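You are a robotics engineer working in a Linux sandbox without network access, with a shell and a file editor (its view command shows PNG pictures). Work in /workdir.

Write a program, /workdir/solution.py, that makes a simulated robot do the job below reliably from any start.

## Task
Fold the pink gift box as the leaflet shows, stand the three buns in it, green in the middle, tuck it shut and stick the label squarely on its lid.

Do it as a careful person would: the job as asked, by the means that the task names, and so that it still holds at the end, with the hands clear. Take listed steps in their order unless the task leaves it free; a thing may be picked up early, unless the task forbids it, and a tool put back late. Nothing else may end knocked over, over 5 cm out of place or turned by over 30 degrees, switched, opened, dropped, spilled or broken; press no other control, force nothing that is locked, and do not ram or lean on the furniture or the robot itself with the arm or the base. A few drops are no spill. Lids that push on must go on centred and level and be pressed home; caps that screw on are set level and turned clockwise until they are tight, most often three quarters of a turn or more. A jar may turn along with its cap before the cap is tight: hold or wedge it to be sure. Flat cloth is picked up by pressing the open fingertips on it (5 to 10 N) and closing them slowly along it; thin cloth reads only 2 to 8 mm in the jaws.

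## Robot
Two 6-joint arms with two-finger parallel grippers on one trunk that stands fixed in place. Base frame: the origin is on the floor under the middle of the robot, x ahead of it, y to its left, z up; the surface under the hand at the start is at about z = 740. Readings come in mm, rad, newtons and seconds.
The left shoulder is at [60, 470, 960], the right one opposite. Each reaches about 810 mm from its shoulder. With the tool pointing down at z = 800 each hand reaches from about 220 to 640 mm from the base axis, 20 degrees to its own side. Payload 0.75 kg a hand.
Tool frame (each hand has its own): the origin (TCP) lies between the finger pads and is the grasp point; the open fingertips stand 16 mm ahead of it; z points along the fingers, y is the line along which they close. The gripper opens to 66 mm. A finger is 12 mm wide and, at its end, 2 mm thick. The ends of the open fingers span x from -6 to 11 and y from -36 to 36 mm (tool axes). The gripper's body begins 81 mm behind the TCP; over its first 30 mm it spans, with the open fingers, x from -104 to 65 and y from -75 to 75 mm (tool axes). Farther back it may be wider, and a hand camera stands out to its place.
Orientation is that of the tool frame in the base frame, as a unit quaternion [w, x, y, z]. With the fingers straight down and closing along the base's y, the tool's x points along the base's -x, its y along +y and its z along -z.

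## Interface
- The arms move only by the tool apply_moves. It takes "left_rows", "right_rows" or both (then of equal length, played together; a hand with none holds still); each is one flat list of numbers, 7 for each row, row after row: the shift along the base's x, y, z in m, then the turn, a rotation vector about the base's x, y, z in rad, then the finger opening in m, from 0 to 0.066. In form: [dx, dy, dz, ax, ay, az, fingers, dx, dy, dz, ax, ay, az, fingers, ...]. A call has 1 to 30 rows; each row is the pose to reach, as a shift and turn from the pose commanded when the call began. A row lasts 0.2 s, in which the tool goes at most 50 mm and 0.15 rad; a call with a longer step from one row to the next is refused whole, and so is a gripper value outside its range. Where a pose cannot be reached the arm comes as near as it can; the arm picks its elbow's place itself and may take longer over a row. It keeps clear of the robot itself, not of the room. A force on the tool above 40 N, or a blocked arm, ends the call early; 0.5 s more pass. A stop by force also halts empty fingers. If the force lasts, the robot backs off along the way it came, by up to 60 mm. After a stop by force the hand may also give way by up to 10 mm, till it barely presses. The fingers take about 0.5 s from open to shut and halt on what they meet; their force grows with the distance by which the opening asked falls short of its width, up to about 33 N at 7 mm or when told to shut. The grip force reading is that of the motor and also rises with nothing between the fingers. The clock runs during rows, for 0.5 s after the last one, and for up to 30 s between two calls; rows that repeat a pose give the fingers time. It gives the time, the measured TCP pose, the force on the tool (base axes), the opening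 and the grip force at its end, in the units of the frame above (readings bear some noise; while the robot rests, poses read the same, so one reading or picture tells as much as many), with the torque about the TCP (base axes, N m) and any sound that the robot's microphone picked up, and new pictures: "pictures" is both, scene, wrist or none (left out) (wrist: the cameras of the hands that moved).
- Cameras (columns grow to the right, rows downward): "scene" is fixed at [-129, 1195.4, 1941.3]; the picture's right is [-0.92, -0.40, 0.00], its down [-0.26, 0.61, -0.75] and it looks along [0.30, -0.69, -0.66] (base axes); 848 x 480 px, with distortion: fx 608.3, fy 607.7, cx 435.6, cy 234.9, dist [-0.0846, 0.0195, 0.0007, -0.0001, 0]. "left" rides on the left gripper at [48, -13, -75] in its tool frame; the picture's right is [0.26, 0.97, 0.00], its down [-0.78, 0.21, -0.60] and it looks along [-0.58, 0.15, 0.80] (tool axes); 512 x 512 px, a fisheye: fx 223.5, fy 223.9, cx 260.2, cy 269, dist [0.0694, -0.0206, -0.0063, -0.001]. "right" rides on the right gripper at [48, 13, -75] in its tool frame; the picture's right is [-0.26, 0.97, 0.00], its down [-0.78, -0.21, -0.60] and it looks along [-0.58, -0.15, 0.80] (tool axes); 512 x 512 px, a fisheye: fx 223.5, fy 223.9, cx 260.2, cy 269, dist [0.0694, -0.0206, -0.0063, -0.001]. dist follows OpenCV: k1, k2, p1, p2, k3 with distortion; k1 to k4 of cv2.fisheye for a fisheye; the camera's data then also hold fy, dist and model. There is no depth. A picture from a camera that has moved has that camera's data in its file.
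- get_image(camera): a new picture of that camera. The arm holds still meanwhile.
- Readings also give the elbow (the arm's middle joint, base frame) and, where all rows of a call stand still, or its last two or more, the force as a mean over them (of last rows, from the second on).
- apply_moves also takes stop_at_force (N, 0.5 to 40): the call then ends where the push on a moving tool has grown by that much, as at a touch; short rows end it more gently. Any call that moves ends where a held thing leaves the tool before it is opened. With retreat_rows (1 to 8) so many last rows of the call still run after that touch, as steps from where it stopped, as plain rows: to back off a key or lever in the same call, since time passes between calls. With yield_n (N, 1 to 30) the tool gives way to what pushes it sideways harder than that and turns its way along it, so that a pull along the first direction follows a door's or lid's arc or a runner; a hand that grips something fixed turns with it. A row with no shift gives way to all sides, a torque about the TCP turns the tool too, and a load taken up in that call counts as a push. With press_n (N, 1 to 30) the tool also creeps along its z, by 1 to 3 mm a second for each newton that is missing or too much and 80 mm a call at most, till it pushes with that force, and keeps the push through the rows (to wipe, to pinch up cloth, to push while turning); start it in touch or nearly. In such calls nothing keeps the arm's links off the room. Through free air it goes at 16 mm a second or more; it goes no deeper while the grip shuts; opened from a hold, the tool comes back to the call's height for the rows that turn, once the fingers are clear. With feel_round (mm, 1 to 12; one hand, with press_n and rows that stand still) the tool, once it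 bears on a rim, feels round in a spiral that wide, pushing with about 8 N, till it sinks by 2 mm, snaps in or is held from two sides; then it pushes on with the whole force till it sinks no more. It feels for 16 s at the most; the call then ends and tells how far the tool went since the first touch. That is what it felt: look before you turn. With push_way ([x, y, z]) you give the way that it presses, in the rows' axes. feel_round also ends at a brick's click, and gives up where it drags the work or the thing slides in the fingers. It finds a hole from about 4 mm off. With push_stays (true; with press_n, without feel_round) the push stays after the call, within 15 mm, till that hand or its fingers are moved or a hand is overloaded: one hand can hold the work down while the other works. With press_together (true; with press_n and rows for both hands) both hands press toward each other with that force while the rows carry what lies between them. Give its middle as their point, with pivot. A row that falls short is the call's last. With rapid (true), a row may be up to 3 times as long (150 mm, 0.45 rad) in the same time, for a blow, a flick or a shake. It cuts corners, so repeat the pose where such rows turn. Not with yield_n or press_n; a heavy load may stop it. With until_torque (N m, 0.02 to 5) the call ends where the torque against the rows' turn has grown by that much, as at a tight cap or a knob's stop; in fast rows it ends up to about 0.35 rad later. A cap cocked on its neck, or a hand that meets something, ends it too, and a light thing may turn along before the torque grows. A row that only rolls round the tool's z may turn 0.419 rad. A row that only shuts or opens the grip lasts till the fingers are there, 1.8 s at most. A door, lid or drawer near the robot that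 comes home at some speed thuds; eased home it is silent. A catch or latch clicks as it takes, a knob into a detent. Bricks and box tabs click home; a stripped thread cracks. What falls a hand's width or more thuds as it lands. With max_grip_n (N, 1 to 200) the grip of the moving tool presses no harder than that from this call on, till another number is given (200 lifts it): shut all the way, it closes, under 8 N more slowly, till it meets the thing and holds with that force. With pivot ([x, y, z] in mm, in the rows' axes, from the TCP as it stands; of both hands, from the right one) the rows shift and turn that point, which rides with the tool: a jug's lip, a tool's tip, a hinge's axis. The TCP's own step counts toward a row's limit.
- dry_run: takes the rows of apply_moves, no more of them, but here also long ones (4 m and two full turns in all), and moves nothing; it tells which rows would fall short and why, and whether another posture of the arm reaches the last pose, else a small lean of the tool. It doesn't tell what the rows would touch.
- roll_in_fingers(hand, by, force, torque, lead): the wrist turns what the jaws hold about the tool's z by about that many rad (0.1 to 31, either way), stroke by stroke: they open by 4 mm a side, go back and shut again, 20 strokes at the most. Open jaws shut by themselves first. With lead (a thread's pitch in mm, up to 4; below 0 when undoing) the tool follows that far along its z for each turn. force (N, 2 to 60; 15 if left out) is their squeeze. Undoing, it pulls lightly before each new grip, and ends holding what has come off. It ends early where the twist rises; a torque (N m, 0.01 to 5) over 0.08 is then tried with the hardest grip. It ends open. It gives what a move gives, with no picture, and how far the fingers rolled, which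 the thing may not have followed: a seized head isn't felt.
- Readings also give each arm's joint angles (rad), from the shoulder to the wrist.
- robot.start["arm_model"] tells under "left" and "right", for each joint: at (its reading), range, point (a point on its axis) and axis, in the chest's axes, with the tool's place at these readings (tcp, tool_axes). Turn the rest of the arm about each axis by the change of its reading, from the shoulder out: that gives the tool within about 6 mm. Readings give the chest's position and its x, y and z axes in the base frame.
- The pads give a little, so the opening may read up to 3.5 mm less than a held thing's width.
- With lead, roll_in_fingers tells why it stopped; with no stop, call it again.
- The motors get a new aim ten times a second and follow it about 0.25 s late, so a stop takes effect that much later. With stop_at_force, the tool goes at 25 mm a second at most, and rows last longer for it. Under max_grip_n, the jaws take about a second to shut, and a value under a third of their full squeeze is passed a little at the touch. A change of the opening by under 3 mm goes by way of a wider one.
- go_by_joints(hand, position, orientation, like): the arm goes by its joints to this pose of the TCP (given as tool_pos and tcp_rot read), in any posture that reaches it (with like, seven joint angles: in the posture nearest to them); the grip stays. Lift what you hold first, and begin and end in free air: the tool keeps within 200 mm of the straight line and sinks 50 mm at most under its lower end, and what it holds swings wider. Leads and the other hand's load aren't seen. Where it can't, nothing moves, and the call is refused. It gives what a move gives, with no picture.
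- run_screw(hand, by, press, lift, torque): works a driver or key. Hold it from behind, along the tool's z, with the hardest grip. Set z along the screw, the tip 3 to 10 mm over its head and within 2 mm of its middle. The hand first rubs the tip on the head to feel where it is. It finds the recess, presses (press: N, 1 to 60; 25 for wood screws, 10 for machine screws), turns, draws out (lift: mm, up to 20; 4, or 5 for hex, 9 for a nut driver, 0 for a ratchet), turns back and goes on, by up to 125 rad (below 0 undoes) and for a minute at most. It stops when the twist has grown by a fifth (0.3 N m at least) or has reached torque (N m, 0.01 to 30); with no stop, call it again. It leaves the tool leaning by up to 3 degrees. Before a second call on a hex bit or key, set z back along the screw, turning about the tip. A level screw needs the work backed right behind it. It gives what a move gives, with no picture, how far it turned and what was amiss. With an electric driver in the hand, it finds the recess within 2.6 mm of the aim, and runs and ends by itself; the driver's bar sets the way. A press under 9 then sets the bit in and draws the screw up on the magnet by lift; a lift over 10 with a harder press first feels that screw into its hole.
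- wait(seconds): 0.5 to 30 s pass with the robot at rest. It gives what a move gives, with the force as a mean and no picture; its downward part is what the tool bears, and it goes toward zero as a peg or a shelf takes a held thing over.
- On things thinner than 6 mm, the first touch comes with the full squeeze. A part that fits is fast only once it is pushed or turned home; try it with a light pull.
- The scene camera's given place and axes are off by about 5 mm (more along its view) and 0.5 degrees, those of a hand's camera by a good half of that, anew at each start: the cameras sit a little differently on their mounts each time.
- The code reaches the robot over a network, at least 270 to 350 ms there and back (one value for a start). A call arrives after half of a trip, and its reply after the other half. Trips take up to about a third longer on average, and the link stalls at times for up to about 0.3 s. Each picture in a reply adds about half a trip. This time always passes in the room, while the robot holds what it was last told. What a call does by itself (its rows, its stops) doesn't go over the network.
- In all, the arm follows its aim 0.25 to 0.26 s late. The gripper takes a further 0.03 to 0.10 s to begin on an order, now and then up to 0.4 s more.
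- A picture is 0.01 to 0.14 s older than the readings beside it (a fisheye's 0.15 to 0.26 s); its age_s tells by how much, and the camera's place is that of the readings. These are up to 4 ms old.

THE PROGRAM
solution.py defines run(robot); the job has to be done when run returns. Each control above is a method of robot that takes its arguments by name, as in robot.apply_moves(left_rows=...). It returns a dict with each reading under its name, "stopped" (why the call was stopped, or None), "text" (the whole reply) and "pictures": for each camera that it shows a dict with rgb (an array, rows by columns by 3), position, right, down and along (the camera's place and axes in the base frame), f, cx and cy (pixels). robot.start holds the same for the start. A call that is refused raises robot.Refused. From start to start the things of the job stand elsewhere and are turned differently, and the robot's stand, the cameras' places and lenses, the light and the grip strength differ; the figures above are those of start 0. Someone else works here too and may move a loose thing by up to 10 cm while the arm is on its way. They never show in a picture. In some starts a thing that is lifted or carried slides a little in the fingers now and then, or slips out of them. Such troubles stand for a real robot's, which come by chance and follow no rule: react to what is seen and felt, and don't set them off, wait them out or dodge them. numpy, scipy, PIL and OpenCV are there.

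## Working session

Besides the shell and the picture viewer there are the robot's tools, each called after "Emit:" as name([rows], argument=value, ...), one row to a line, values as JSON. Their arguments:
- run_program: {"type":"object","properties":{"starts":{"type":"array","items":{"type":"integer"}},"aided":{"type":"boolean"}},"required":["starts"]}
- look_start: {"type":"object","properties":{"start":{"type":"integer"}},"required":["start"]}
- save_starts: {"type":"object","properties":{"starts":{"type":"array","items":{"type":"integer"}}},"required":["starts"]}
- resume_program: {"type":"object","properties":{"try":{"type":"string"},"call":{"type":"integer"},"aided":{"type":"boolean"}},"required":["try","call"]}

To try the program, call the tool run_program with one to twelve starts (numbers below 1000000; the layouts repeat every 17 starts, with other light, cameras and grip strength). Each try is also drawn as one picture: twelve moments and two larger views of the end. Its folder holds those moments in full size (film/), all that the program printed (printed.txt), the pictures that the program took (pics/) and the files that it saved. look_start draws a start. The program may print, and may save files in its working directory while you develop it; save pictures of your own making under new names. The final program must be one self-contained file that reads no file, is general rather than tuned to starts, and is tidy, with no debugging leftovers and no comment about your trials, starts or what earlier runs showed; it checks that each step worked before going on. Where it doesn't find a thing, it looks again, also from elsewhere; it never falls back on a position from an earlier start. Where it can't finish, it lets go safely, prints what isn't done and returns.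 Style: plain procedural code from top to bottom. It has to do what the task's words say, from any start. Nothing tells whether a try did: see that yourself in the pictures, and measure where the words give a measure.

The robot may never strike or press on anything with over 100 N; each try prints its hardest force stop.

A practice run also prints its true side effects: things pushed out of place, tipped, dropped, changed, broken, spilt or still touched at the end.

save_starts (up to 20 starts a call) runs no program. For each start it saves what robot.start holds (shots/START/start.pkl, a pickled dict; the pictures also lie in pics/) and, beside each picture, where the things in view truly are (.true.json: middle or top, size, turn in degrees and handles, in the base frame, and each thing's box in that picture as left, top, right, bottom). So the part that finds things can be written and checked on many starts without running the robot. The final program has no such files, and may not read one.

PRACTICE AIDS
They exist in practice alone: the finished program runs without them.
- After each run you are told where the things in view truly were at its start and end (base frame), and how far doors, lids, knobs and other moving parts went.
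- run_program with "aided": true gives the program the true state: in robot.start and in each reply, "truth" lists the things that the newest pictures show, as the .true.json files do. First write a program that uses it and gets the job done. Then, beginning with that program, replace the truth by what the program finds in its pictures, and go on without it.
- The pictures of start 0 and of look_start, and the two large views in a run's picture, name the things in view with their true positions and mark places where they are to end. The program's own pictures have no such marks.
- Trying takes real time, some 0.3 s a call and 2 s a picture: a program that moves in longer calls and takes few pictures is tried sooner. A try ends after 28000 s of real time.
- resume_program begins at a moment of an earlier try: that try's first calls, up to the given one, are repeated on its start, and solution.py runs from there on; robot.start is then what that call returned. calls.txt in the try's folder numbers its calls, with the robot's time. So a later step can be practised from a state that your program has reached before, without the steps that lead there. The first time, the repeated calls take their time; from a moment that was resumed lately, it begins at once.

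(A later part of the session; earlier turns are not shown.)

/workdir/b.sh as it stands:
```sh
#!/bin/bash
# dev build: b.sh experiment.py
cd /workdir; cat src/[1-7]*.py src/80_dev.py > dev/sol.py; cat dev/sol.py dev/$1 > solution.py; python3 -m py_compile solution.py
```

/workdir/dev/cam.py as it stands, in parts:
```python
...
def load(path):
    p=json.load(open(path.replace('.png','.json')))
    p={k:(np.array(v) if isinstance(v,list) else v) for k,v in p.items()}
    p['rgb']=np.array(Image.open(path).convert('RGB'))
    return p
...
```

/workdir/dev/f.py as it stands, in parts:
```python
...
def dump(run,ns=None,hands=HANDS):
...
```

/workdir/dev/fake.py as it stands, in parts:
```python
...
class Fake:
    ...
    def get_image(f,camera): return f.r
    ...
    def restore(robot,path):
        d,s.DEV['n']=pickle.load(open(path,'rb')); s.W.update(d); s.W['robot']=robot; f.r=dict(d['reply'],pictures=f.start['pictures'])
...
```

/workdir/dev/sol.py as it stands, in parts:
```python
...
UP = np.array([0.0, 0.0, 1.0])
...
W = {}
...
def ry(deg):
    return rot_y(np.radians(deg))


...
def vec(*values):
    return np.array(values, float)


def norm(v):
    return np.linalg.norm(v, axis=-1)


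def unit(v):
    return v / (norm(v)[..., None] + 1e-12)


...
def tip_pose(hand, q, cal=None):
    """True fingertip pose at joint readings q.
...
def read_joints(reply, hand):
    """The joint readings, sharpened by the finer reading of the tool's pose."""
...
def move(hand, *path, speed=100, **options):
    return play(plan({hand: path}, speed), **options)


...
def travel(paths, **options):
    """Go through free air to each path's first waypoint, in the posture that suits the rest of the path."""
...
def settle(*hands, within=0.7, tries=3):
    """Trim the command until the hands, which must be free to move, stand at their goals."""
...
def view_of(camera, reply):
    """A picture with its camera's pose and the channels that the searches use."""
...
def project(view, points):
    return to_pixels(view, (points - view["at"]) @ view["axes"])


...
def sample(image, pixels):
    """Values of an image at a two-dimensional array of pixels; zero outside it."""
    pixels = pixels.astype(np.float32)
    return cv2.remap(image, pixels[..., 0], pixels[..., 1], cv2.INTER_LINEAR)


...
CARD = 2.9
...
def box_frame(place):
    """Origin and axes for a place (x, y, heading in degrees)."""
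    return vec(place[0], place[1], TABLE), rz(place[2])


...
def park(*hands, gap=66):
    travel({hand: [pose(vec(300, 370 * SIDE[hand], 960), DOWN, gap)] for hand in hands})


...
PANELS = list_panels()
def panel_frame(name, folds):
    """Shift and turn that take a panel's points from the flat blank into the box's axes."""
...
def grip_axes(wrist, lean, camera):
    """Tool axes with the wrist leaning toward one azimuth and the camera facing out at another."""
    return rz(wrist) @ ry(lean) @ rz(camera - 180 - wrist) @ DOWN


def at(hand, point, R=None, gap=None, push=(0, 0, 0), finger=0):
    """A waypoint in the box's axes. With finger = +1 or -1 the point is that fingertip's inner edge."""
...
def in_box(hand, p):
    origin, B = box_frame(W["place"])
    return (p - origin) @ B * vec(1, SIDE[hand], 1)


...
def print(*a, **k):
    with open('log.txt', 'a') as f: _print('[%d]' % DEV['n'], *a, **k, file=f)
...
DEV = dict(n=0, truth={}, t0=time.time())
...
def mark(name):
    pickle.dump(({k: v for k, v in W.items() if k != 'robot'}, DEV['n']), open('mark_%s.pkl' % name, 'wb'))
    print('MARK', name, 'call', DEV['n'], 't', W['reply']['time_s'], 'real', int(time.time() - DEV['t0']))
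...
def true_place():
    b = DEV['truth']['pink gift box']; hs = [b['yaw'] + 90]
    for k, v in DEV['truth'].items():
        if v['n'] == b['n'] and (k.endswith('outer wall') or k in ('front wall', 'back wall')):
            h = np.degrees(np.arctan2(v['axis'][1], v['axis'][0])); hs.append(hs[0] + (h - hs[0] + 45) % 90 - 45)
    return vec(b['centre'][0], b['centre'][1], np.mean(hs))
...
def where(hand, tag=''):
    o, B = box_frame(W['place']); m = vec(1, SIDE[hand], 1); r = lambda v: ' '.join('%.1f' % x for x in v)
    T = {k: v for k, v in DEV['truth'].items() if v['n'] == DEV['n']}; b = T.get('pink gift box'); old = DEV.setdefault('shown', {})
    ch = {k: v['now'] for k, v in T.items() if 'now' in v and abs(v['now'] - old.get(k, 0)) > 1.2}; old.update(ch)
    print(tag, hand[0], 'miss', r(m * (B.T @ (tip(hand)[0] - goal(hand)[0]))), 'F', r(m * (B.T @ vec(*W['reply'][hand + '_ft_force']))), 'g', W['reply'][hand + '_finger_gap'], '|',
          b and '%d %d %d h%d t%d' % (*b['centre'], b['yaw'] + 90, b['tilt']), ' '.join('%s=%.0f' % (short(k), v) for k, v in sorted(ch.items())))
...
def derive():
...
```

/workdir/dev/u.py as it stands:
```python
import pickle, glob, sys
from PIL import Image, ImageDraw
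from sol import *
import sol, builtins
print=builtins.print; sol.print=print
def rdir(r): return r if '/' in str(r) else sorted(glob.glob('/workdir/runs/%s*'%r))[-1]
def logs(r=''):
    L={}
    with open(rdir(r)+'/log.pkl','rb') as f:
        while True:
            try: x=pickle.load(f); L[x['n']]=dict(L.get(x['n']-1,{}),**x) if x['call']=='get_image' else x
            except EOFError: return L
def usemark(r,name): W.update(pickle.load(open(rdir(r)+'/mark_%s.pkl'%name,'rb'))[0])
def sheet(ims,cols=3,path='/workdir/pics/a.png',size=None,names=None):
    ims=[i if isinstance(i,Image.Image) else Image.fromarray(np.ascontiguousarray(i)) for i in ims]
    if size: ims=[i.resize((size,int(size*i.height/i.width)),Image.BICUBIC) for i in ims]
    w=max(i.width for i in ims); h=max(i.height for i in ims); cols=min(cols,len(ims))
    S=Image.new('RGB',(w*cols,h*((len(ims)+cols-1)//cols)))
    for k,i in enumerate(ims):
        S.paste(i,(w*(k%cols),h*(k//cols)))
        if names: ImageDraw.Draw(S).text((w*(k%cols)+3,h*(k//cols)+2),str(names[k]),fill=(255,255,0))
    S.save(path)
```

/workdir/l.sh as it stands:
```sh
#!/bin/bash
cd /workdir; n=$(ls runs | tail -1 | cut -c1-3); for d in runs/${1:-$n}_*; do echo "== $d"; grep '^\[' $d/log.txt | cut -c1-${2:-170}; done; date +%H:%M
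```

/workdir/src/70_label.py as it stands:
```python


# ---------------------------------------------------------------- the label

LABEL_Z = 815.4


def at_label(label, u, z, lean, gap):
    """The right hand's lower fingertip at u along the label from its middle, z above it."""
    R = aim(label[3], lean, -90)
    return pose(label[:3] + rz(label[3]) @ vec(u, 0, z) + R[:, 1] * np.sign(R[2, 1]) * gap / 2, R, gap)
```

```bash
cd /workdir && ./l.sh; cd dev; cat > crop.py <<'E'
"""crop.py RUN hand radius_mm [ns]: views of all get_image pictures, re-centred on that hand's tip, upright"""
from u import *
L=logs(sys.argv[1]); hand=sys.argv[2]; rad=float(sys.argv[3]); ns=[int(a) for a in sys.argv[4:]]; I=[]; N=[]
for n,x in L.items():
    if ns and n not in ns or not ns and x['call']!='get_image': continue
    W.update(x['W'])
    for c in x['pictures']:
        v=view_of(c,x); p=tip_pose(hand,read_joints(x,hand))[0]; d=unit(p-v['at']); r=unit(np.cross(d,UP)); dn=np.cross(d,r)
        g=np.linspace(-rad,rad,300); P=p+g[None,:,None]*r+g[:,None,None]*dn
        I.append(sample(np.asarray(v['rgb']),project(v,P))); N.append('%d %s'%(n,c))
sheet(I,4 if len(I)<9 else 6 if len(I)!=10 else 5,names=N)
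E
python3 crop.py 049 right 70
```

```text
== runs/049_start2
[291] near [([520.0, -346.0, 815.0], -87.0, 0, [50.0, 70.0, 0.0], [815.0, 816.0])] 23.5 [1.2, -1.3, 1.0] [-0.3 -1.4 -1.2]
[294] lifted [([521.0, -346.0, 820.0], -87.0, 0, [50.0, 70.0, 0.0], [815.0, 825.0])] 9.2 [3.4, 1.6, -2.1] [-0.9 -1.  -0.4]
[297] shut [([510.0, -348.0, 825.0], -87.0, 50, [50.0, 70.0, 0.0], [807.0, 843.0])] 0.0 [0.6, -0.7, 0.9] [ 0.  -1.8 -0.1]
[300] peel [([529.0, -345.0, 833.0], -87.0, 30, [50.0, 70.0, 0.0], [815.0, 852.0])] 0.0 [-0.4, 0.2, -2.4] [-2.  -0.5 -1.9]
[303] off [([555.0, -345.0, 875.0], -87.0, 50, [50.0, 70.0, 0.0], [848.0, 902.0])] 0.0 [-0.5, 0.7, -2.4] [-1.3 -1.  -2. ]
[303] MARK off call 303 t 800.6 real 31
[303] real 31
05:23
```

View /workdir/pics/a.png

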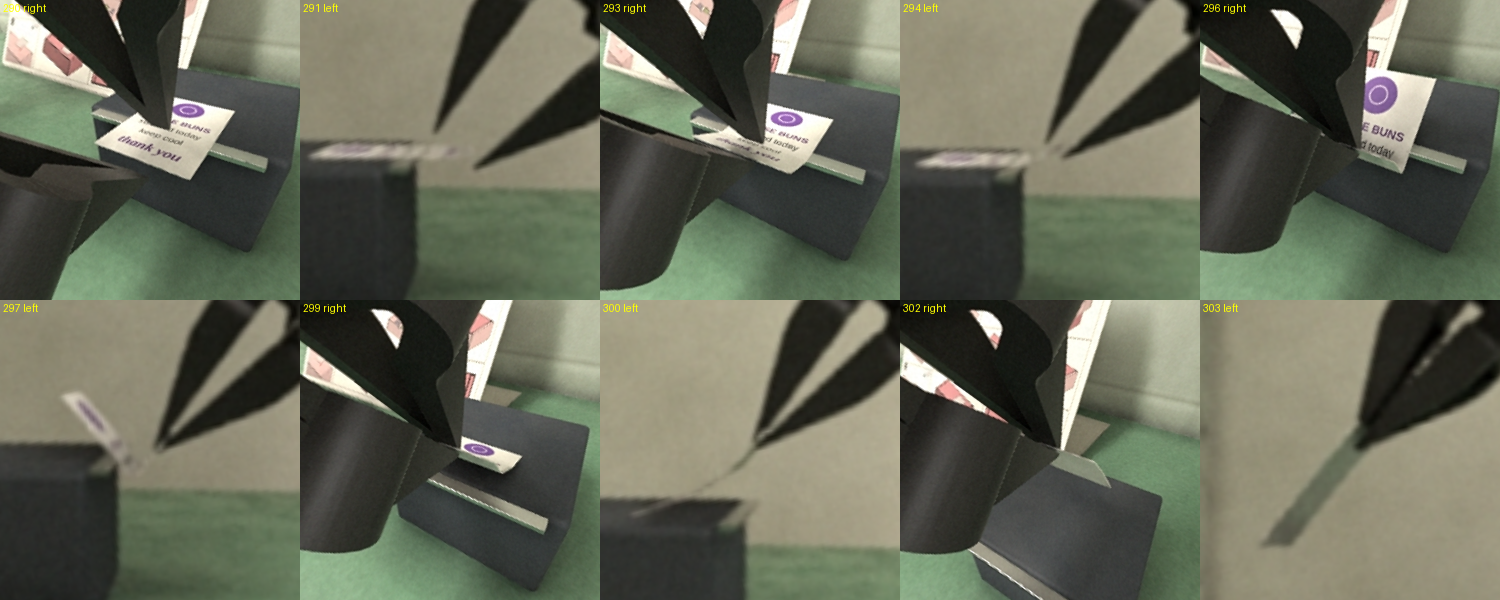

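```bash
cd /workdir && cat >> src/70_label.py <<'E'


def over_lid(u, z, lean=42, gap=0):
    """The hand that holds the label, measured from the label's place on the lid."""
    return at_label(np.r_[at("right", (1, 39, 58.5))["p"], W["place"][2]], u, z, lean, gap)


def on_label(u, z=0, force=0, gap=0, lean=30):
    return at("left", (1 + u, -39, 58.5 + u / 22 + z), ry(lean / 2) @ grip_axes(90, lean, 180), gap, -force * UP)
E
cat > dev/e25.py <<'E'
def tl(tag):
    r=W['robot'].get_image(camera='right'); W['robot'].get_image(camera='left')
    print(tag,[(in_box('left',vec(*t['centre'])+vec(*W['toff'][:2],0)),t['yaw']+90,t['tilt'],t['foot_top_z']) for t in r.get('truth',[]) if t['name']=='order label']); where('right')
def dev(robot):
    restore(robot,'/workdir/runs/049_start2/mark_off.pkl')
    path=[over_lid(*a) for a in ((-5,90),(-5,52),(-5,46),(-10,38),(-15,28),(-19,18),(-22,9))]
    park('left')
    travel({'right':path}); travel({'left':[on_label(25,70),on_label(12)]})
    move('right',path[1]); settle('right'); tl('near')
    move('right',*path[2:5],speed=20); tl('touch')
    move('right',*path[5:],speed=20); tl('laid')
    move('left',on_label(18,8)); settle('left'); move('left',on_label(18),on_label(18,0,5),speed=30); tl('pressed')
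    move('right',over_lid(-22,9,42,14),over_lid(-32,9,42,14),speed=20); tl('peel')
    move('right',over_lid(-42,12,36,14),over_lid(-50,30,36,14),speed=20); tl('off')
    mark('off')
E
./b.sh e25.py && python3 dev/fake.py 2; cat /tmp/fake/log.txt | tail -3
```

```text
  306 travel:15<dev:4 12 rows: hands 15 (11 eye/f-)
  307 dev:5 2 rows: hands 1 (1 eye/rail)
  310 dev:6 8 rows: hands -1 (1 eye/rail); r plate 9 (7 rail)
  313 dev:7 6 rows: hands 16 (1 eye/rail); r plate -3 (5 rail)
  316 dev:8 4 rows: hands 8 (1 eye/rail)
  317 dev:8 4 rows: hands 13 (0 eye/rail); l L -2 (1 f+)
  320 dev:9 5 rows: hands 16 (1 eye/f-); r plate -4 (4 rail)
  323 dev:10 8 rows: r plate -2 (0 rail)
fake ok 325 calls 24 s [324.   -2.6  15.6]
[325]  r miss 0.0 -0.0 0.0 F -0.3 -0.8 -2.4 g 14.0 | 326 -3 741 h15 t0 
[325] MARK off call 325 t 24.7 real 1
[325] real 1
```

```bash
cd /workdir && sed -i 's/def over_lid(u, z, lean=42/def over_lid(u, z, lean=33/; s/ry(lean \/ 2) @ grip_axes(90, lean, 180)/ry(24) @ grip_axes(90, lean, 180)/' src/70_label.py && sed -i 's/,42,14)/,33,14)/g; s/,36,14)/,28,14)/g; s/((-5,90),(-5,52),(-5,46),(-10,38),(-15,28),(-19,18),(-22,9))/((3,90),(3,57),(3,51),(-6,42),(-13,31),(-18,20),(-21,10))/; s/(-22,9,/(-21,10,/; s/(-32,9,/(-32,10,/' dev/e25.py && ./b.sh e25.py && python3 dev/fake.py 2; cat /tmp/fake/log.txt | tail -3
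```

```text
  306 travel:15<dev:4 12 rows: hands 11 (11 eye/rail)
  307 dev:5 2 rows: hands -6 (1 eye/rail)
  310 dev:6 10 rows: hands -8 (0 eye/rail)
  313 dev:7 7 rows: hands 11 (0 eye/rail); r plate 9 (6 rail)
  316 dev:8 4 rows: hands 6 (2 eye/rail)
  317 dev:8 4 rows: hands 11 (0 eye/rail); l L -3 (1 f+)
  320 dev:9 5 rows: hands 12 (1 eye/rail); r plate 11 (0 rail)
  323 dev:10 8 rows: hands 17 (2 eye/rail)
fake ok 325 calls 25 s [324.   -2.6  15.6]
[325]  r miss 0.0 -0.0 0.0 F -0.3 -0.8 -2.4 g 14.0 | 326 -3 741 h15 t0 
[325] MARK off call 325 t 25.299999999999997 real 1
[325] real 1
```

```bash
cd /workdir && sed -i 's/ry(24) @ grip_axes(90, lean, 180)/ry(24) @ grip_axes(90, lean, 150)/' src/70_label.py && sed -i "s/travel({'left':\[on_label(25,70),on_label(12)\]})/travel({'left':[on_label(75,30),on_label(12)]})/" dev/e25.py && ./b.sh e25.py && python3 dev/fake.py 2; cat /tmp/fake/log.txt | tail -3
```

```text
  313 dev:7 7 rows: r plate 9 (6 rail)
  316 dev:8 4 rows: hands 8 (3 rail/rail)
  317 dev:8 4 rows: hands 6 (0 rail/rail); l L -1 (2 f+)
  320 dev:9 5 rows: hands 4 (1 rail/rail); r plate 11 (0 rail)
  323 dev:10 8 rows: hands 11 (1 rail/rail)
fake ok 325 calls 25 s [324.   -2.6  15.6]
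[325]  r miss 0.0 -0.0 0.0 F -0.3 -0.8 -2.4 g 14.0 | 326 -3 741 h15 t0 
[325] MARK off call 325 t 25.299999999999997 real 1
[325] real 1
```

```bash
cd /workdir && sed -i 's/ry(24) @ grip_axes(90, lean, 150)/ry(30) @ grip_axes(90, lean, 175)/' src/70_label.py && ./b.sh e25.py && python3 dev/fake.py 2; cat /tmp/fake/log.txt | tail -3
```

```text
  313 dev:7 7 rows: r plate 9 (6 rail)
  316 dev:8 4 rows: hands 16 (3 eye/rail); l L 3 (3 f+)
  317 dev:8 4 rows: hands 17 (0 eye/rail); l L -3 (2 f+)
  320 dev:9 5 rows: hands 18 (1 eye/rail); r plate 11 (0 rail)
fake ok 325 calls 25 s [324.   -2.6  15.6]
[325]  r miss 0.0 -0.0 0.0 F -0.3 -0.8 -2.4 g 14.0 | 326 -3 741 h15 t0 
[325] MARK off call 325 t 25.299999999999997 real 1
[325] real 1
```

Emit:
resume_program(try="049_start2", call=303, aided=true)

```text
start 2: the program ran to its end; ended at 840 s after 28 calls; force stops 0; side effects: order label is still touched; picture: runs/050_start2/film.png
truly, at the start (base frame, mm): pink gift box middle [359.0, -28.0, 741.0], turned -58.0 degrees; purple cased bun middle [282.0, 341.0, 759.0], turned -115.0 degrees; green cased bun middle [399.0, 339.0, 759.0], turned -72.0 degrees; purple cased bun middle [620.0, 261.0, 759.0], turned -20.0 degrees; order label middle [520.0, -346.0, 815.0], turned -87.0 degrees; pink gift box left back ear middle [361.0, 118.0, 741.0], turned to 0.0 degrees (shut 90.0, open 0.0); pink gift box left lid wing middle [434.0, 153.0, 741.0], turned to 0.0 degrees (shut 90.0, open 0.0); pink gift box left inner wall middle [254.0, 138.0, 741.0], turned to -0.0 degrees (shut 90.0, open 0.0); pink gift box left wall top middle [271.0, 112.0, 741.0], turned to -0.0 degrees (shut 90.0, open 0.0); pink gift box left outer wall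 middle [288.0, 84.0, 741.0], turned to -0.0 degrees (shut 90.0, open 0.0); pink gift box front wall middle [291.0, -70.0, 741.0], turned to 0.0 degrees (shut 90.0, open 0.0); pink gift box left front ear middle [227.0, 34.0, 741.0], turned to -0.0 degrees (shut 90.0, open 0.0); pink gift box right front ear middle [357.0, -174.0, 741.0], turned to -0.0 degrees (shut 90.0, open 0.0); pink gift box back wall middle [427.0, 15.0, 741.0], turned to -0.0 degrees (shut 90.0, open 0.0); pink gift box right outer wall middle [429.0, -140.0, 741.0], turned to -0.0 degrees (shut 90.0, open 0.0); pink gift box lid middle [494.0, 57.0, 741.0], turned to -0.0 degrees (shut 90.0, open 0.0)
truly, at the end (base frame, mm): pink gift box middle [324.0, -5.0, 741.0], turned -74.0 degrees; order label middle [335.0, -41.0, 799.0], turned -74.0 degrees; pink gift box lid middle [324.0, -5.0, 797.0], turned to 91.4 degrees (shut 90.0, open 0.0); pink gift box back wall middle [372.0, 9.0, 771.0], turned to 91.2 degrees (shut 90.0, open 0.0); pink gift box right wall top middle [351.0, -102.0, 800.0], turned to 88.8 degrees (shut 90.0, open 0.0); pink gift box right lid wing middle [350.0, -94.0, 776.0], turned to 88.9 degrees (shut 90.0, open 0.0); pink gift box right inner wall middle [350.0, -98.0, 771.0], turned to 90.4 degrees (shut 90.0, open 0.0); pink gift box front wall middle [271.0, -21.0, 770.0], turned to 83.4 degrees (shut 90.0, open 0.0); pink gift box tuck flap middle [277.0, -19.0, 769.0], turned to 87.9 degrees (shut 90.0, open 0.0); pink gift box right outer wall middle [352.0, -105.0, 771.0], turned to 89.5 degrees (shut 90.0, open 0.0); pink gift box right front ear middle [320.0, -111.0, 771.0], turned to 89.4 degrees (shut 90.0, open 0.0); pink gift box left lid wing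 middle [299.0, 84.0, 776.0], turned to 88.9 degrees (shut 90.0, open 0.0); pink gift box left wall top middle [296.0, 91.0, 800.0], turned to 87.5 degrees (shut 90.0, open 0.0); pink gift box left inner wall middle [297.0, 87.0, 772.0], turned to 91.8 degrees (shut 90.0, open 0.0); pink gift box left outer wall middle [295.0, 94.0, 771.0], turned to 89.5 degrees (shut 90.0, open 0.0); label feeder middle [568.0, -344.0, 777.0], turned -87.0 degrees
truly, parts that move: pink gift box left back ear turns from 90 (shut) to 0 (open) degrees: 0 at the start, 0 to 0 on the way, 0 at the end; pink gift box left lid wing turns from 90 (shut) to 0 (open) degrees: 0 at the start, 0 to 88.9 on the way, 88.9 at the end; pink gift box left inner wall turns from 90 (shut) to 0 (open) degrees: -0 at the start, -0 to 91.8 on the way, 91.8 at the end; pink gift box left wall top turns from 90 (shut) to 0 (open) degrees: -0 at the start, -0 to 87.5 on the way, 87.5 at the end; pink gift box left outer wall turns from 90 (shut) to 0 (open) degrees: -0 at the start, -0 to 89.5 on the way, 89.5 at the end; pink gift box front wall turns from 90 (shut) to 0 (open) degrees: 0 at the start, 0 to 83.4 on the way, 83.4 at the end; pink gift box left front ear turns from 90 (shut) to 0 (open) degrees: -0 at the start, -0 to 89.4 on the way, 89.4 at the end; pink gift box right front ear turns from 90 (shut) to 0 (open) degrees: -0 at the start, -0 to 89.4 on the way, 89.4 at the end
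```

```bash
cd /workdir && ./l.sh; cd dev; python3 crop.py 050 right 70
```

```text
== runs/050_start2
[312] near [(array([ 16.7, -36.8,  96. ]), 15.0, 59, [806.0, 866.0])]
[312]  r miss 0.3 -1.0 1.0 F -3.4 2.6 0.5 g 0.0 | 326 -3 741 h15 t0 BW=91 FW=83 LIW=92 LLW=89 LOW=90 LWT=88 L=91 RFE=89 RIW=90 RLW=89 ROW=90 RWT=89 TF=88
[315] touch [(array([ 11.1, -38.4,  81. ]), 15.0, 34, [800.0, 842.0])]
[315]  r miss 1.2 -0.0 2.5 F 0.8 -0.1 1.5 g 0.0 | 326 -3 741 h15 t0 
[318] laid [(array([  4.8, -38.7,  70. ]), 15.0, 2, [800.0, 821.0])]
[318]  r miss 1.2 0.8 2.3 F 1.6 -0.9 1.5 g 0.0 | 325 -4 741 h15 t0 
[325] pressed [(array([  4.8, -38.7,  70. ]), 16.0, 1, [799.0, 820.0])]
[325]  r miss 0.5 1.2 1.5 F 1.5 -1.2 -2.6 g 0.0 | 325 -5 741 h16 t0 
[328] peel [(array([  0.4, -39.6,  66. ]), 16.0, 1, [799.0, 813.0])]
[328]  r miss 0.8 0.2 0.7 F 4.0 -3.7 -2.9 g 14.3 | 324 -6 741 h16 t0 
[331] off [(array([ -1.5, -39. ,  59. ]), 16.0, 1, [798.0, 801.0])]
[331]  r miss 1.7 0.5 0.7 F 2.9 -3.3 -1.9 g 14.3 | 324 -5 741 h16 t0 
[331] MARK off call 331 t 838.9 real 79
[331] real 79
05:26
```

View /workdir/pics/a.png

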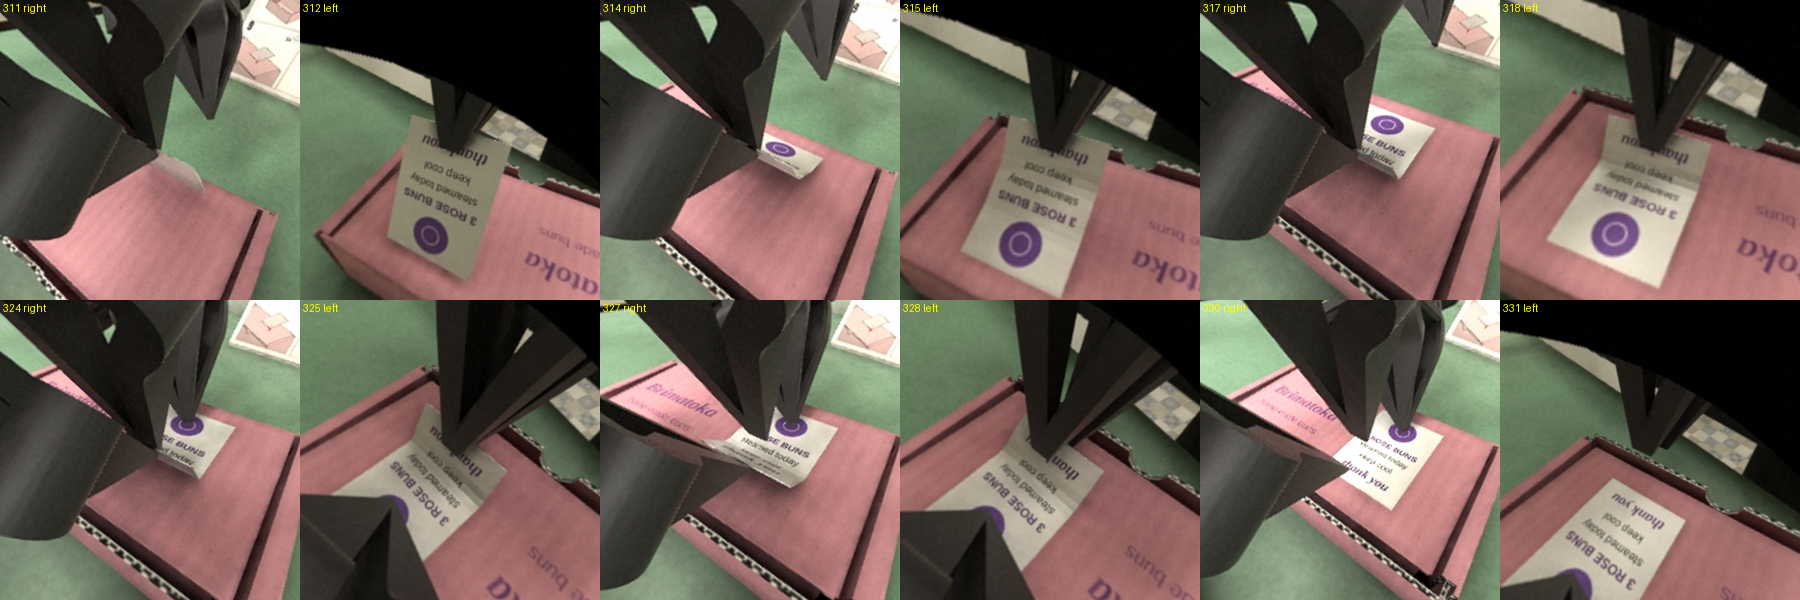

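```bash
cd /workdir; cat src/40_fold.py dev/e18.py; ls dev
```

```text
# ---------------------------------------------------------------- folding

def on_card(hand, x, y, R, gap, above=0, force=0):
    """A waypoint at which the lowest corner of the fingertips stands on the flat card, or above it."""
    corner = 5 * abs(R[2, 0]) + (gap / 2 + 2) * abs(R[2, 1])
    return at(hand, (x, y, 2.4 + corner + above), R, gap, (0, 0, -force))


def hold_down(hand, x, y, R, force=17, gap=66, above=80):
    """Press the card onto the table with the fingertips."""
    path = [on_card(hand, x, y, R, gap, *step) for step in ((above, 0), (8, 0), (0.5, 0), (0, force))]
    travel({hand: path})
    move(hand, *path[1:])


def let_go(hand, rise=70):
    p, R = goal(hand)
    move(hand, pose(p), pose(p + 4 * UP), pose(p + rise * UP))


def pry(hand, hinge, out, length, camera, angle):
    """Lever a flat panel up: one fingertip stands on its crease, the other grips its edge."""
    way, hinge = vec(cos(out), sin(out), 0), vec(*hinge, 0)
    outer = 1 if grip_axes(0, 0, camera)[:, 1] @ way > 0 else -1

    def at_edge(lean, off, z, down=0, inward=0):
        return at(hand, hinge + way * (length + off) + UP * z, grip_axes(out, lean, camera), length,
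                  -UP * down - way * inward, outer)

    def on_crease(lean, inward=0):
        return dict(at(hand, hinge + UP * 2.4, grip_axes(out, lean, camera), length,
                       -UP * 12 - way * inward, -outer), gap=length - 20)

    travel({hand: [at_edge(5, 6, 40), on_crease(0), on_crease(-angle)]})
    move(hand, at_edge(5, 6, 8))
    move(hand, at_edge(5, 6, 3), at_edge(5, 5, 0), at_edge(5, 0, 0, 1, 3.5), at_edge(5, 0, 0, 3, 3.5),
         at_edge(2.2, 0, 0, 12, 3.5), speed=40)
    W[hand]["gap"] = length - 20
    reply = move(hand, *[on_crease(lean, 3.5) for lean in (2.2, 2.2, 2.2, 1.2, 0.2)],
                 *[on_crease(-lean) for lean in np.linspace(3, angle, int(angle / 5))], max_grip_n=9)
    where(hand, "pried")  # DEV
    W[hand]["gap"] = length + 4
    wide = min(length + 12, 66)
    move(hand, at(hand, hinge + UP * 4, grip_axes(out, -angle, camera), wide, finger=-outer),
         at(hand, hinge + UP * 45, grip_axes(out, 5 - angle, camera), wide, finger=-outer), max_grip_n=200)
    return reply[hand + "_finger_gap"] > length - 7


def on_panel(hand, name, folds, point, R=None, gap=None, push=(0, 0, 0), finger=0):
    """A waypoint that rides on a panel of the left half, mirrored for the right hand."""
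    shift, P = panel_frame(name, folds)
    return with_folds(hand, folds, at(hand, shift + P @ vec(*point), None if R is None else P @ R, gap, P @ vec(*push), finger))  # DEV
    return at(hand, shift + P @ vec(*point), None if R is None else P @ R, gap, P @ vec(*push), finger)


def slide(place):
    """Drag the flat blank to a place with both hands on its side panels."""
    def both(*steps):
        return {hand: [at(hand, (20, 125, z), grip_axes(0, 0, 150), 66, -force * UP) for z, force in steps]
                for hand in HANDS}

    travel(both((60, 0)))
    move_both(both((10, 0), (3, 0), (2.5, 6)))
    paths = both((2.5, 6))
    for W["place"] in np.linspace(W["place"], place, 5)[1:]:
        for hand, (point,) in both((2.5, 6)).items():
            paths[hand].append(dict(point, push=point["push"] + 2.4 * unit(point["p"] - paths[hand][-1]["p"])))
    for path in paths.values():
        path += [dict(path[-1], push=path[-1]["push"] * part) for part in (1, 1, 0.8, 0.6, 0.4, 0.2, 0, 0)]
    move_both(paths, speed=50)
    move_both(both((5, 0), (70, 0)))


def on_wall(hand, wall, angle, point, R, gap, most, depth):
    """A pinch on a long wall. Beyond the angle `most` the hand turns no further: it opens and presses."""
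    shift, P = panel_frame(wall, {wall: angle})
    push = -UP * np.interp(angle, (110, 140), (0, 3.5))
    if angle > most + 6:
        gap = 3 + depth * np.tan(np.radians(angle - most))
    axes = panel_frame(wall, {wall: min(angle, most + 6 - min(max(angle - most - 6, 0) / 3, 6))})[1] @ R
    return with_folds(hand, {wall: angle}, at(hand, shift + P @ point, axes, gap, push, -np.sign(R[2, 1]) * (angle > most)))  # DEV
    return at(hand, shift + P @ point, axes, gap, push, -np.sign(R[2, 1]) * (angle > most))


def front_pinch(angle, gap=0, back=0):
    R = rz(-24) @ grip_axes(180, 90, 90)
    return on_wall("left", "front wall", angle, vec(-91, 42, 1.2) - back * R[:, 2], R, gap, 132, 22)


def back_pinch(angle, gap=0, back=0):
    R = rz(-37) @ grip_axes(90, 90, 180)
    return on_wall("left", "back wall", angle, vec(100 + 0.7 * back, 91 + 0.75 * back, 1.2), R, gap, 124, 36)


def swing(pinch, start, end, **options):
    move("left", *[pinch(a) for a in np.linspace(start, end, int(abs(end - start) / 4) + 2)[1:]], **options)


def rest(seconds):
    take_reply(W["robot"].wait(seconds=seconds))


def raise_front_wall():
    hold_down("right", 17, 56, grip_axes(100, 33, 270), gap=46)
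    locate("left")
    pry("left", (-51, 80), 180, 59, 90, 42)
    W["folds"]["front wall"] = 20
    locate("left")

    angle = W["folds"]["front wall"]
    R = ry(-5) @ grip_axes(90, 24, 90)
    overlap = (58.5 * sin(angle) - 4) / -R[2, 2]

    def behind(angle, up=0, out=0, force=0, gap=62):
        shift, P = panel_frame("front wall", {"front wall": angle})
        point = shift + P @ vec(-110, 50, 0) + overlap * R[:, 2] + vec(-out, 0, up)
        return with_folds("left", {"front wall": angle}, at("left", point, R, gap, (force, 0, 0), finger=-1))

    travel({"left": [behind(angle, 45, 7), front_pinch(90, 20)]})
    move("left", behind(angle, 0, 7), behind(angle), behind(angle, force=1.2), behind(angle, force=2.4), speed=60)
    where("left", "touch")  # DEV
    move("left", *[behind(a, (a - angle) / 35, 0, 2.4, min(overlap * cos(a) / sin(a) + 20, 62))
                   for a in np.linspace(angle, 88, 12)], speed=60)
    where("left", "raised")  # DEV
    move("left", behind(88, 2, force=2.4, gap=0), speed=15, hold=2)
    where("left", "shut")  # DEV
    move("left", front_pinch(93, 0, 21 - overlap), front_pinch(93, 12, 21 - overlap), front_pinch(93, 12, 21 - overlap),
         front_pinch(93, 12), front_pinch(93, 12), front_pinch(90), hold=2)
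    where("left", "pinched")  # DEV
    W["folds"]["front wall"] = 88
    let_go("right", 15)
    move("right", at("right", (30, 150, 90)))


def has_card(hand):
    return 1.0 < W["reply"][hand + "_finger_gap"] < 5


def crease_wall(pinch, wall, start, peak):
    if not has_card("left"):
        raise Trouble("the %s is not between the fingers" % wall)
    swing(pinch, start, peak)
    where("left", "over")  # DEV
    rest(8)
    swing(pinch, peak, 92)
    where("left", "back")  # DEV
    W["folds"][wall] = 90


def ear_pinch(wall, ear, gap=0, back=0, finger=0):
    point = vec(74, 124, CARD / 2 - 2 * finger) + back * vec(0.9, 0.6, 0)
    return on_panel("left", "left back ear", {"back wall": wall, "left back ear": ear}, point,
                    rz(-38) @ grip_axes(90, 90, 180), gap, finger=finger)


def raise_back_wall():
    hold_down("right", 0, 156, grip_axes(90, 28, 90))
    locate("left")
    pry("left", (70, 99), 90, 48.7, 180, 33)
    locate("left")
    under = [at("left", point, grip_axes(60, 33, 170), 30, finger=1) for point in
             ((78, 158, 40), (78, 155, 10), (78, 153, 4.5), (78, 142, 4.5), (78, 139, 13), (77, 132, 22))]
    up = [ear_pinch(a, np.interp(a, (0, 45, 90), (62, 38, -4))) for a in np.linspace(0, 98, 14)]
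    travel({"left": under[:1] + up})
    move("left", *under[1:], ear_pinch(0, 62, 30, finger=1), speed=45)
    move("left", ear_pinch(0, 62, 6, finger=1), ear_pinch(0, 62), hold=2)
    move("left", *up)
    where("left", "up")  # DEV
    move("left", ear_pinch(80, -4), ear_pinch(62, 0), ear_pinch(62, 0, 50), ear_pinch(54, 0, 50, 20), back_pinch(52, 50, 88))
    W["folds"]["back wall"] = 42


def grip_back_wall(angle):
    travel({"left": [back_pinch(angle, 50, 88)] + [back_pinch(a) for a in np.linspace(angle, 152, 8)]})
    move("left", back_pinch(angle, 50), back_pinch(angle), hold=3)
    where("left", "deep")  # DEV


def fold_ear(hand, wall, peak=142):
    way, name = (1 if wall == "back" else -1), "left %s ear" % wall
    leans = ((58, 80, 104), (50, 54, 62), (90, 100, 115)) if way > 0 else ((109, 98, 88), (46, 50, 54), (90, 95, 113))

    stands = min(W["folds"][wall + " wall"], 88)

    def behind(angle, off=0, up=0, out=0):
        shift, P = panel_frame(name, {wall + " wall": np.interp(angle, (40, 100), (stands, stands + 3)), name: angle})
        R = grip_axes(*[np.interp(angle, (0, 80, 145), lean) for lean in leans])
        point = shift + P @ vec(way * np.interp(angle, (55, 100), (62, 80)), 139, -4 - off) + vec(0, out, up)
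        return with_folds(hand, {name: angle}, at(hand, point, R, 0, P[:, 2] * (off == 0) * max(angle, 0) / 108))

    start = W["folds"].get("%s %s ear" % (hand, wall), 0)
    path = [behind(start, 10, 50, 40), behind(start, 10)] + [behind(a) for a in np.linspace(start, peak, 12)]
    travel({hand: path})
    move(hand, *path[1:], speed=70)
    where(hand, "ear")  # DEV
    rest(6)
    move(hand, *[behind(a, 1) for a in np.linspace(peak, 70, 6)], behind(70, 3, 70, 30))
    W["folds"]["%s %s ear" % (hand, wall)] = 84


def side_pose(hand, outer, inner, lean, gap, finger, off=0, up=0):
    """A fingertip on the inner wall's outside. A gap below zero sets the other fingertip's y instead."""
    top = inner * np.interp(inner, (22, 100), (0.1, 0.5))
    folds = {"left outer wall": outer, "left wall top": top, "left inner wall": inner - top}
    shift, P = panel_frame("left inner wall", folds)
    point = shift + P @ vec(-9, 204, -off) + UP * up
    R = ry(np.interp(lean, (18, 38), (-26, 0))) @ grip_axes(90, lean, 180)
    if gap < 0:
        gap = min((-gap - point[1]) / cos(lean), 66)
    return with_folds(hand, folds, at(hand, point, R, gap, finger=finger))


def lift_side(hand):
    under = [at(hand, (-9, y, z), grip_axes(90, 38, 180), 44, finger=1)
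             for y, z in ((240, 50), (238, 10), (234, 4.5), (210, 4.5))]
    lift = [side_pose(hand, *step, 1) for step in ((10, 22, 42, 44), (25, 28, 46, 44), (45, 36, 40, 44), (62, 45, 30, 44),
                                                   (76, 56, 20, 40), (84, 70, 12, 34), (85, 90, 10, 30))]
    travel({hand: under + lift})
    move(hand, *under[1:], *lift, speed=60, hold=10)
    where(hand, "lifted")  # DEV
    move(hand, *[side_pose(hand, *step, 44, 1) for step in ((78, 70, 14), (62, 52, 22), (42, 36, 32))],
         side_pose(hand, 42, 36, 32, 44, 1, 8, 45), speed=80)
    W["folds"].update({hand + " outer wall": 50, hand + " wall top": 17, hand + " inner wall": 22})


def roll_side(hand):
    outer = W["folds"][hand + " outer wall"]
    bent = W["folds"][hand + " wall top"] + W["folds"][hand + " inner wall"]

    def push(outer, inner, lean, y, off=1, up=0, force=0):
        return dict(side_pose(hand, outer, max(inner, bent), lean, -y, -1, off, up), push=-force * UP)

    def squeeze(gap, force):
        return at(hand, (-3, 107.5 - gap / 2, 17), ry(-24) @ grip_axes(90, -4, 180), gap, -force * UP)

    path = [push(outer, bent, 34, 300, 12, 40), push(outer, bent, 34, 300, 10), push(outer, bent, 34, 300, 2),
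            push((outer + 80) / 2, (bent + 66) / 2, 30, 300, 2), push(80, 66, 24, 135), push(86, 80, 20, 120),
            push(86, 95, 15, 112), push(87, 110, 10, 108, force=1), push(87, 125, 4, 107.5, force=2),
            push(87, 140, 0, 107.5, 0.5, force=2.5), squeeze(28, 4), squeeze(26, 4)]
    travel({hand: path})
    move(hand, *path[1:], speed=50)
    where(hand, "deep")  # DEV
    move(hand, squeeze(24, 0), squeeze(22, -2), squeeze(14, -2), squeeze(12, 0), on_side(hand, 17, 3), speed=12, hold=2)
    where(hand, "pinched")  # DEV
    # As the jaws ease off they slip down the walls and draw the tab into its slot.
    move(hand, on_side(hand, 17, 3, 14), on_side(hand, 17, 10, 14), on_side(hand, 17, 10), speed=3)
    where(hand, "slipped")  # DEV
    move(hand, on_side(hand, 17, 28), on_side(hand, 90, 28))
    W["folds"].update({hand + " outer wall": 90, hand + " wall top": 76, hand + " inner wall": 103})


def on_side(hand, z, gap=0, force=0, y=100.3):
    return at(hand, (-3, y, z), ry(-24) @ grip_axes(90, 0, 180), gap, -force * UP)


def press_tab(hand):
    move(hand, on_side(hand, 90, y=98), on_side(hand, 68, y=98))
    reply = move(hand, on_side(hand, 64, y=98), on_side(hand, 62, force=9, y=98), hold=4, speed=40)
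    where(hand, "tab")  # DEV
    move(hand, on_side(hand, 64, y=98), on_side(hand, 90, 30))
    return "click" in reply.get("heard", "")


def carry_box(hand, place):
    """Drag the box to a place by its finished side wall."""
    move(hand, on_side(hand, 90, 36), on_side(hand, 32, 36), on_side(hand, 32), hold=2)
    path = [on_side(hand, 33) for W["place"] in np.linspace(W["place"], place, 5)]
    move(hand, *path, speed=70, hold=1)
    move(hand, on_side(hand, 33, 30), on_side(hand, 90, 30))
def dev(robot):
    restore(robot,'/workdir/runs/028_start2/mark_slid.pkl')
    raise_front_wall(); mark('raised')
    W['place']=vec(360,40,3); move('left',front_pinch(88),speed=50)
    crease_wall(front_pinch,'front wall',88,156)
    move('left',front_pinch(92,24),front_pinch(92,24,50)); locate('left'); mark('front'); expect('front wall',80)
    raise_back_wall(); locate('left')
    grip_back_wall(52); let_go('right'); park('right'); mark('deep')
    crease_wall(back_pinch,'back wall',52,149)
    W['place']=vec(368,45,0); move('left',back_pinch(90),speed=50)
    move('left',back_pinch(88,40),back_pinch(88,40,88)); locate('left','rest'); mark('back')
    hold_down('left',0,50,ry(-12)@grip_axes(90,22,0),14,0,100)
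    travel({'right':[at('right',(-20,250,100),grip_axes(90,0,10))]}); locate('right'); mark('floor')
    pry('right',(-14,167),90,57,0,42); move('right',at('right',(-20,250,100),grip_axes(90,0,10))); locate('right')
    fold_ear('right','back'); fold_ear('right','front'); locate('right'); mark('ears'); expect('right front ear',65); expect('right back ear',65)
    lift_side('right'); locate('right'); mark('lifted'); roll_side('right'); mark('rolled')
    move('right',pose(gap=30),at('right',(-34,100,110))); locate('right')
a1.py
a2.py
a3.py
a4.py
a5.py
a6.py
a7.py
cal.pkl
cam.py
crop.py
e1.py
e10.py
e11.py
e12.py
e13.py
e14.py
e15.py
e16.py
e17.py
e18.py
e19.py
e2.py
e20.py
e21.py
e22.py
e23.py
e24.py
e25.py
e3.py
e4.py
e5.py
e6.py
e7.py
e8.py
e9.py
f.py
fake.py
geom.py
hsearch.py
im.py
kin.py
lib0.py
lib1.py
pnp0.py
psearch.py
q.py
search.py
sol.py
tab.py
u.py
v2.py
v3.py
v4.py
v_leaf.py
```

```bash
cd /workdir && cat dev/e19.py dev/e20.py
```

```text
def dev(robot):
    restore(robot,'/workdir/runs/035_start2/mark_locked.pkl')
    R=grip_axes(90,10,180)
    P=lambda z,f=0: at('right',(-9,98,z),ry(-20)@R,0,(0,0,-f))
    move('right',P(90),P(68),P(64))
    for f in (2,4,7,10,14,20):
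        move('right',P(62,f),hold=2); where('right',f)
    move('right',P(64),P(100)); locate('right'); mark('pressed')
def dev(robot):
    resume(robot,'038',170); hand='left'
    def squeeze(gap, force): return at(hand, (-3, 100.3, 17), ry(-24) @ grip_axes(90, 0, 180), gap, -force * UP)
    move(hand,squeeze(3,0),squeeze(3,14),hold=1); where(hand,'down')
    move(hand,squeeze(11,14),speed=2.5); where(hand,'slipped')
    move(hand,squeeze(11,0)); move(hand,squeeze(28,0),on_side(hand,90,28)); locate('left'); mark('rolled'); expect('left outer wall',80)
    press_tab('left'); locate('left'); let_go('right',110); locate('right'); mark('tray')
```

```bash
cd /workdir/dev && cat > mkset.py <<'E'
from u import *
import os
D=pickle.load(open('set.pkl','rb')) if os.path.exists('set.pkl') else []
have={d['run'] for d in D}
for r in sorted(glob.glob('/workdir/runs/*')):
    nm=r.split('/')[-1]
    if int(nm[:3])<26 or nm in have or not os.path.exists(r+'/log.pkl'): continue
    L=logs(r); F={}
    for n,x in L.items():
        if 'W' not in x: continue
        T={t['name'].replace('pink gift box ',''):t for t in x.get('truth',[])}
        if not F: F=dict(x['W'].get('folds',{}))
        DEV['n']=n; DEV['truth']={k:dict(v,n=n) for k,v in T.items()}; derive()
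        now={k:v['now'] for k,v in DEV['truth'].items() if 'now' in v}; F.update(now)
        if x['call']!='get_image' or 'pink gift box' not in T or 'toff' not in x['W']: continue
        for c in x['pictures']:
            D.append(dict(run=nm,n=n,cam=c,reply={k:v for k,v in x.items() if k not in ('W','arms')},W=x['W'],place=true_place()+x['W']['toff'],folds=dict(F),fresh=set(now),tilt=T['pink gift box']['tilt']))
pickle.dump(D,open('set.pkl','wb')); print(len(D)); 
if len(sys.argv)>1: print(' '.join('%d:%s/%d%s'%(i,d['run'][:3]+d['run'][9:],d['n'],d['cam'][0]) for i,d in enumerate(D)))
E
python3 mkset.py 1; cat > ov.py <<'E'
from u import *
def overlay(v,place,folds,scale=1):
    im=cv2.resize(np.asarray(v['rgb']),None,fx=scale,fy=scale,interpolation=cv2.INTER_CUBIC); o,B=box_frame(place)
    for k,(_,_,_,out) in PANELS.items():
        t,P=panel_frame(k,folds)
        for a,b in zip(out,np.roll(out,1,0)):
            pts=np.linspace(a,b,int(norm(a-b)/6)+2); pts=np.c_[pts,np.full(len(pts),CARD/2)]
            for p in (project(v,o+(t+pts@P.T)@B.T)+.5)*scale-.5:
                if np.abs(p).max()<5000: cv2.circle(im,(int(round(p[0])),int(round(p[1]))),0,(0,0,255),1)
    return im
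if __name__=='__main__':
    D=pickle.load(open('set.pkl','rb')); I=[]
    for i in sys.argv[1:]:
        d=D[int(i)]; W.update(d['W']); I.append(overlay(view_of(d['cam'],d['reply']),d['place'],d['folds']))
    sheet(I,4,names=sys.argv[1:])
E
```

```text
123
0:0262/14l 1:0262/17l 2:0262/23l 3:0272/13l 4:0272/16l 5:0272/22l 6:0272/35l 7:0272/38l 8:0272/44l 9:0272/50l 10:0272/60l 11:0272/64r 12:0272/71r 13:0272/80r 14:0272/82l 15:0272/86r 16:0272/91r 17:0272/97r 18:0282/13l 19:0282/18l 20:0282/21l 21:0282/27l 22:0282/41l 23:0282/44l 24:0282/50l 25:0282/56l 26:0282/68l 27:0282/72r 28:0282/79r 29:0282/88r 30:0282/93r 31:0282/99r 32:0292/21l 33:0292/27l 34:0292/40l 35:0302/80r 36:0302/89r 37:0312/80r 38:0312/89r 39:0312/94r 40:0312/100r 41:0322/98r 42:0322/101l 43:0322/105r 44:0332/105r 45:0342/112r 46:0342/114l 47:0342/115r 48:0352/114r 49:0352/120r 50:0352/122l 51:0352/123r 52:0362/132r 53:0372/136r 54:0372/140l 55:0372/147l 56:0372/156l 57:0372/161l 58:0372/167l 59:0372/171l 60:0372/173r 61:0382/172l 62:0382/176l 63:0382/178r 64:0392/175l 65:0392/179l 66:0392/181r 67:0402/185l 68:0402/187l 69:0402/189l 70:0402/207l 71:0412/186l 72:0412/200l 73:0412/217l 74:0412/223l 75:0412/238l 76:0422/246r 77:0422/252l 78:0422/257l 79:0422/259r 80:0422/260l 81:0432/243l 82:0432/248r 83:0432/254l 84:0432/259l 85:0442/244l 86:0442/249r 87:0442/255l 88:0442/260l 89:0452/272r 90:0452/274r 91:0462/186l 92:0462/203l 93:0462/218l 94:0462/225l 95:0462/239l 96:0462/245l 97:0462/251l 98:0462/257r 99:0462/263l 100:0462/268l 101:0462/279r 102:0462/281r 103:0472/268l 104:0472/279r 105:0472/281r 106:0492/290r 107:0492/299r 108:0492/300l 109:0492/302r 110:0492/303l 111:0502/311r 112:0502/312l 113:0502/314r 114:0502/315l 115:0502/317r 116:0502/318l 117:0502/324r 118:0502/325l 119:0502/327r 120:0502/328l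 121:0502/330r 122:0502/331l
```

```bash
cd /workdir/dev && python3 ov.py 21 22 24 25 26 37 38 39 53 56 57 98
```

```text
Traceback (most recent call last):
  File "/workdir/dev/ov.py", line 14, in <module>
    d=D[int(i)]; W.update(d['W']); I.append(overlay(view_of(d['cam'],d['reply']),d['place'],d['folds']))
                                                    ~~~~~~~^^^^^^^^^^^^^^^^^^^^^
  File "/workdir/dev/sol.py", line 418, in view_of
    view["joints"] = {hand: read_joints(reply, hand) for hand in HANDS}
                            ~~~~~~~~~~~^^^^^^^^^^^^^
  File "/workdir/dev/sol.py", line 167, in read_joints
    q = np.delete(vec(*reply[hand + "_joint angles"]), 2)
                       ~~~~~^^^^^^^^^^^^^^^^^^^^^^^^
KeyError: 'left_joint angles'
```

View /workdir/pics/a.png

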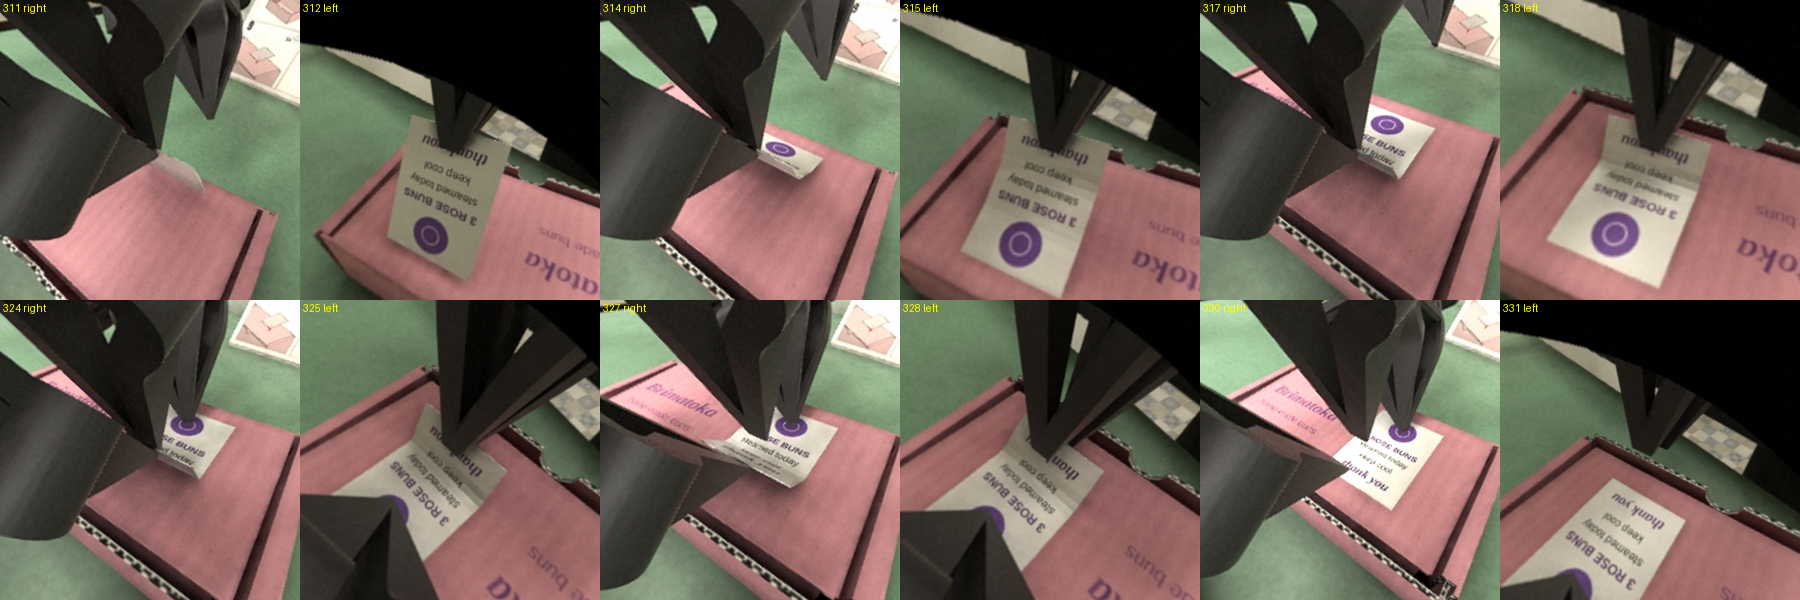

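```bash
cd /workdir/dev && rm -f ../pics/a.png set.pkl && sed -i "s/or 'toff' not in x\['W'\]: continue/or 'toff' not in x['W'] or 'left_tool_pos' not in x: continue/" mkset.py && python3 mkset.py && python3 ov.py 20 21 23 24 25 36 37 38 51 54 55 96
```

```text
121
```

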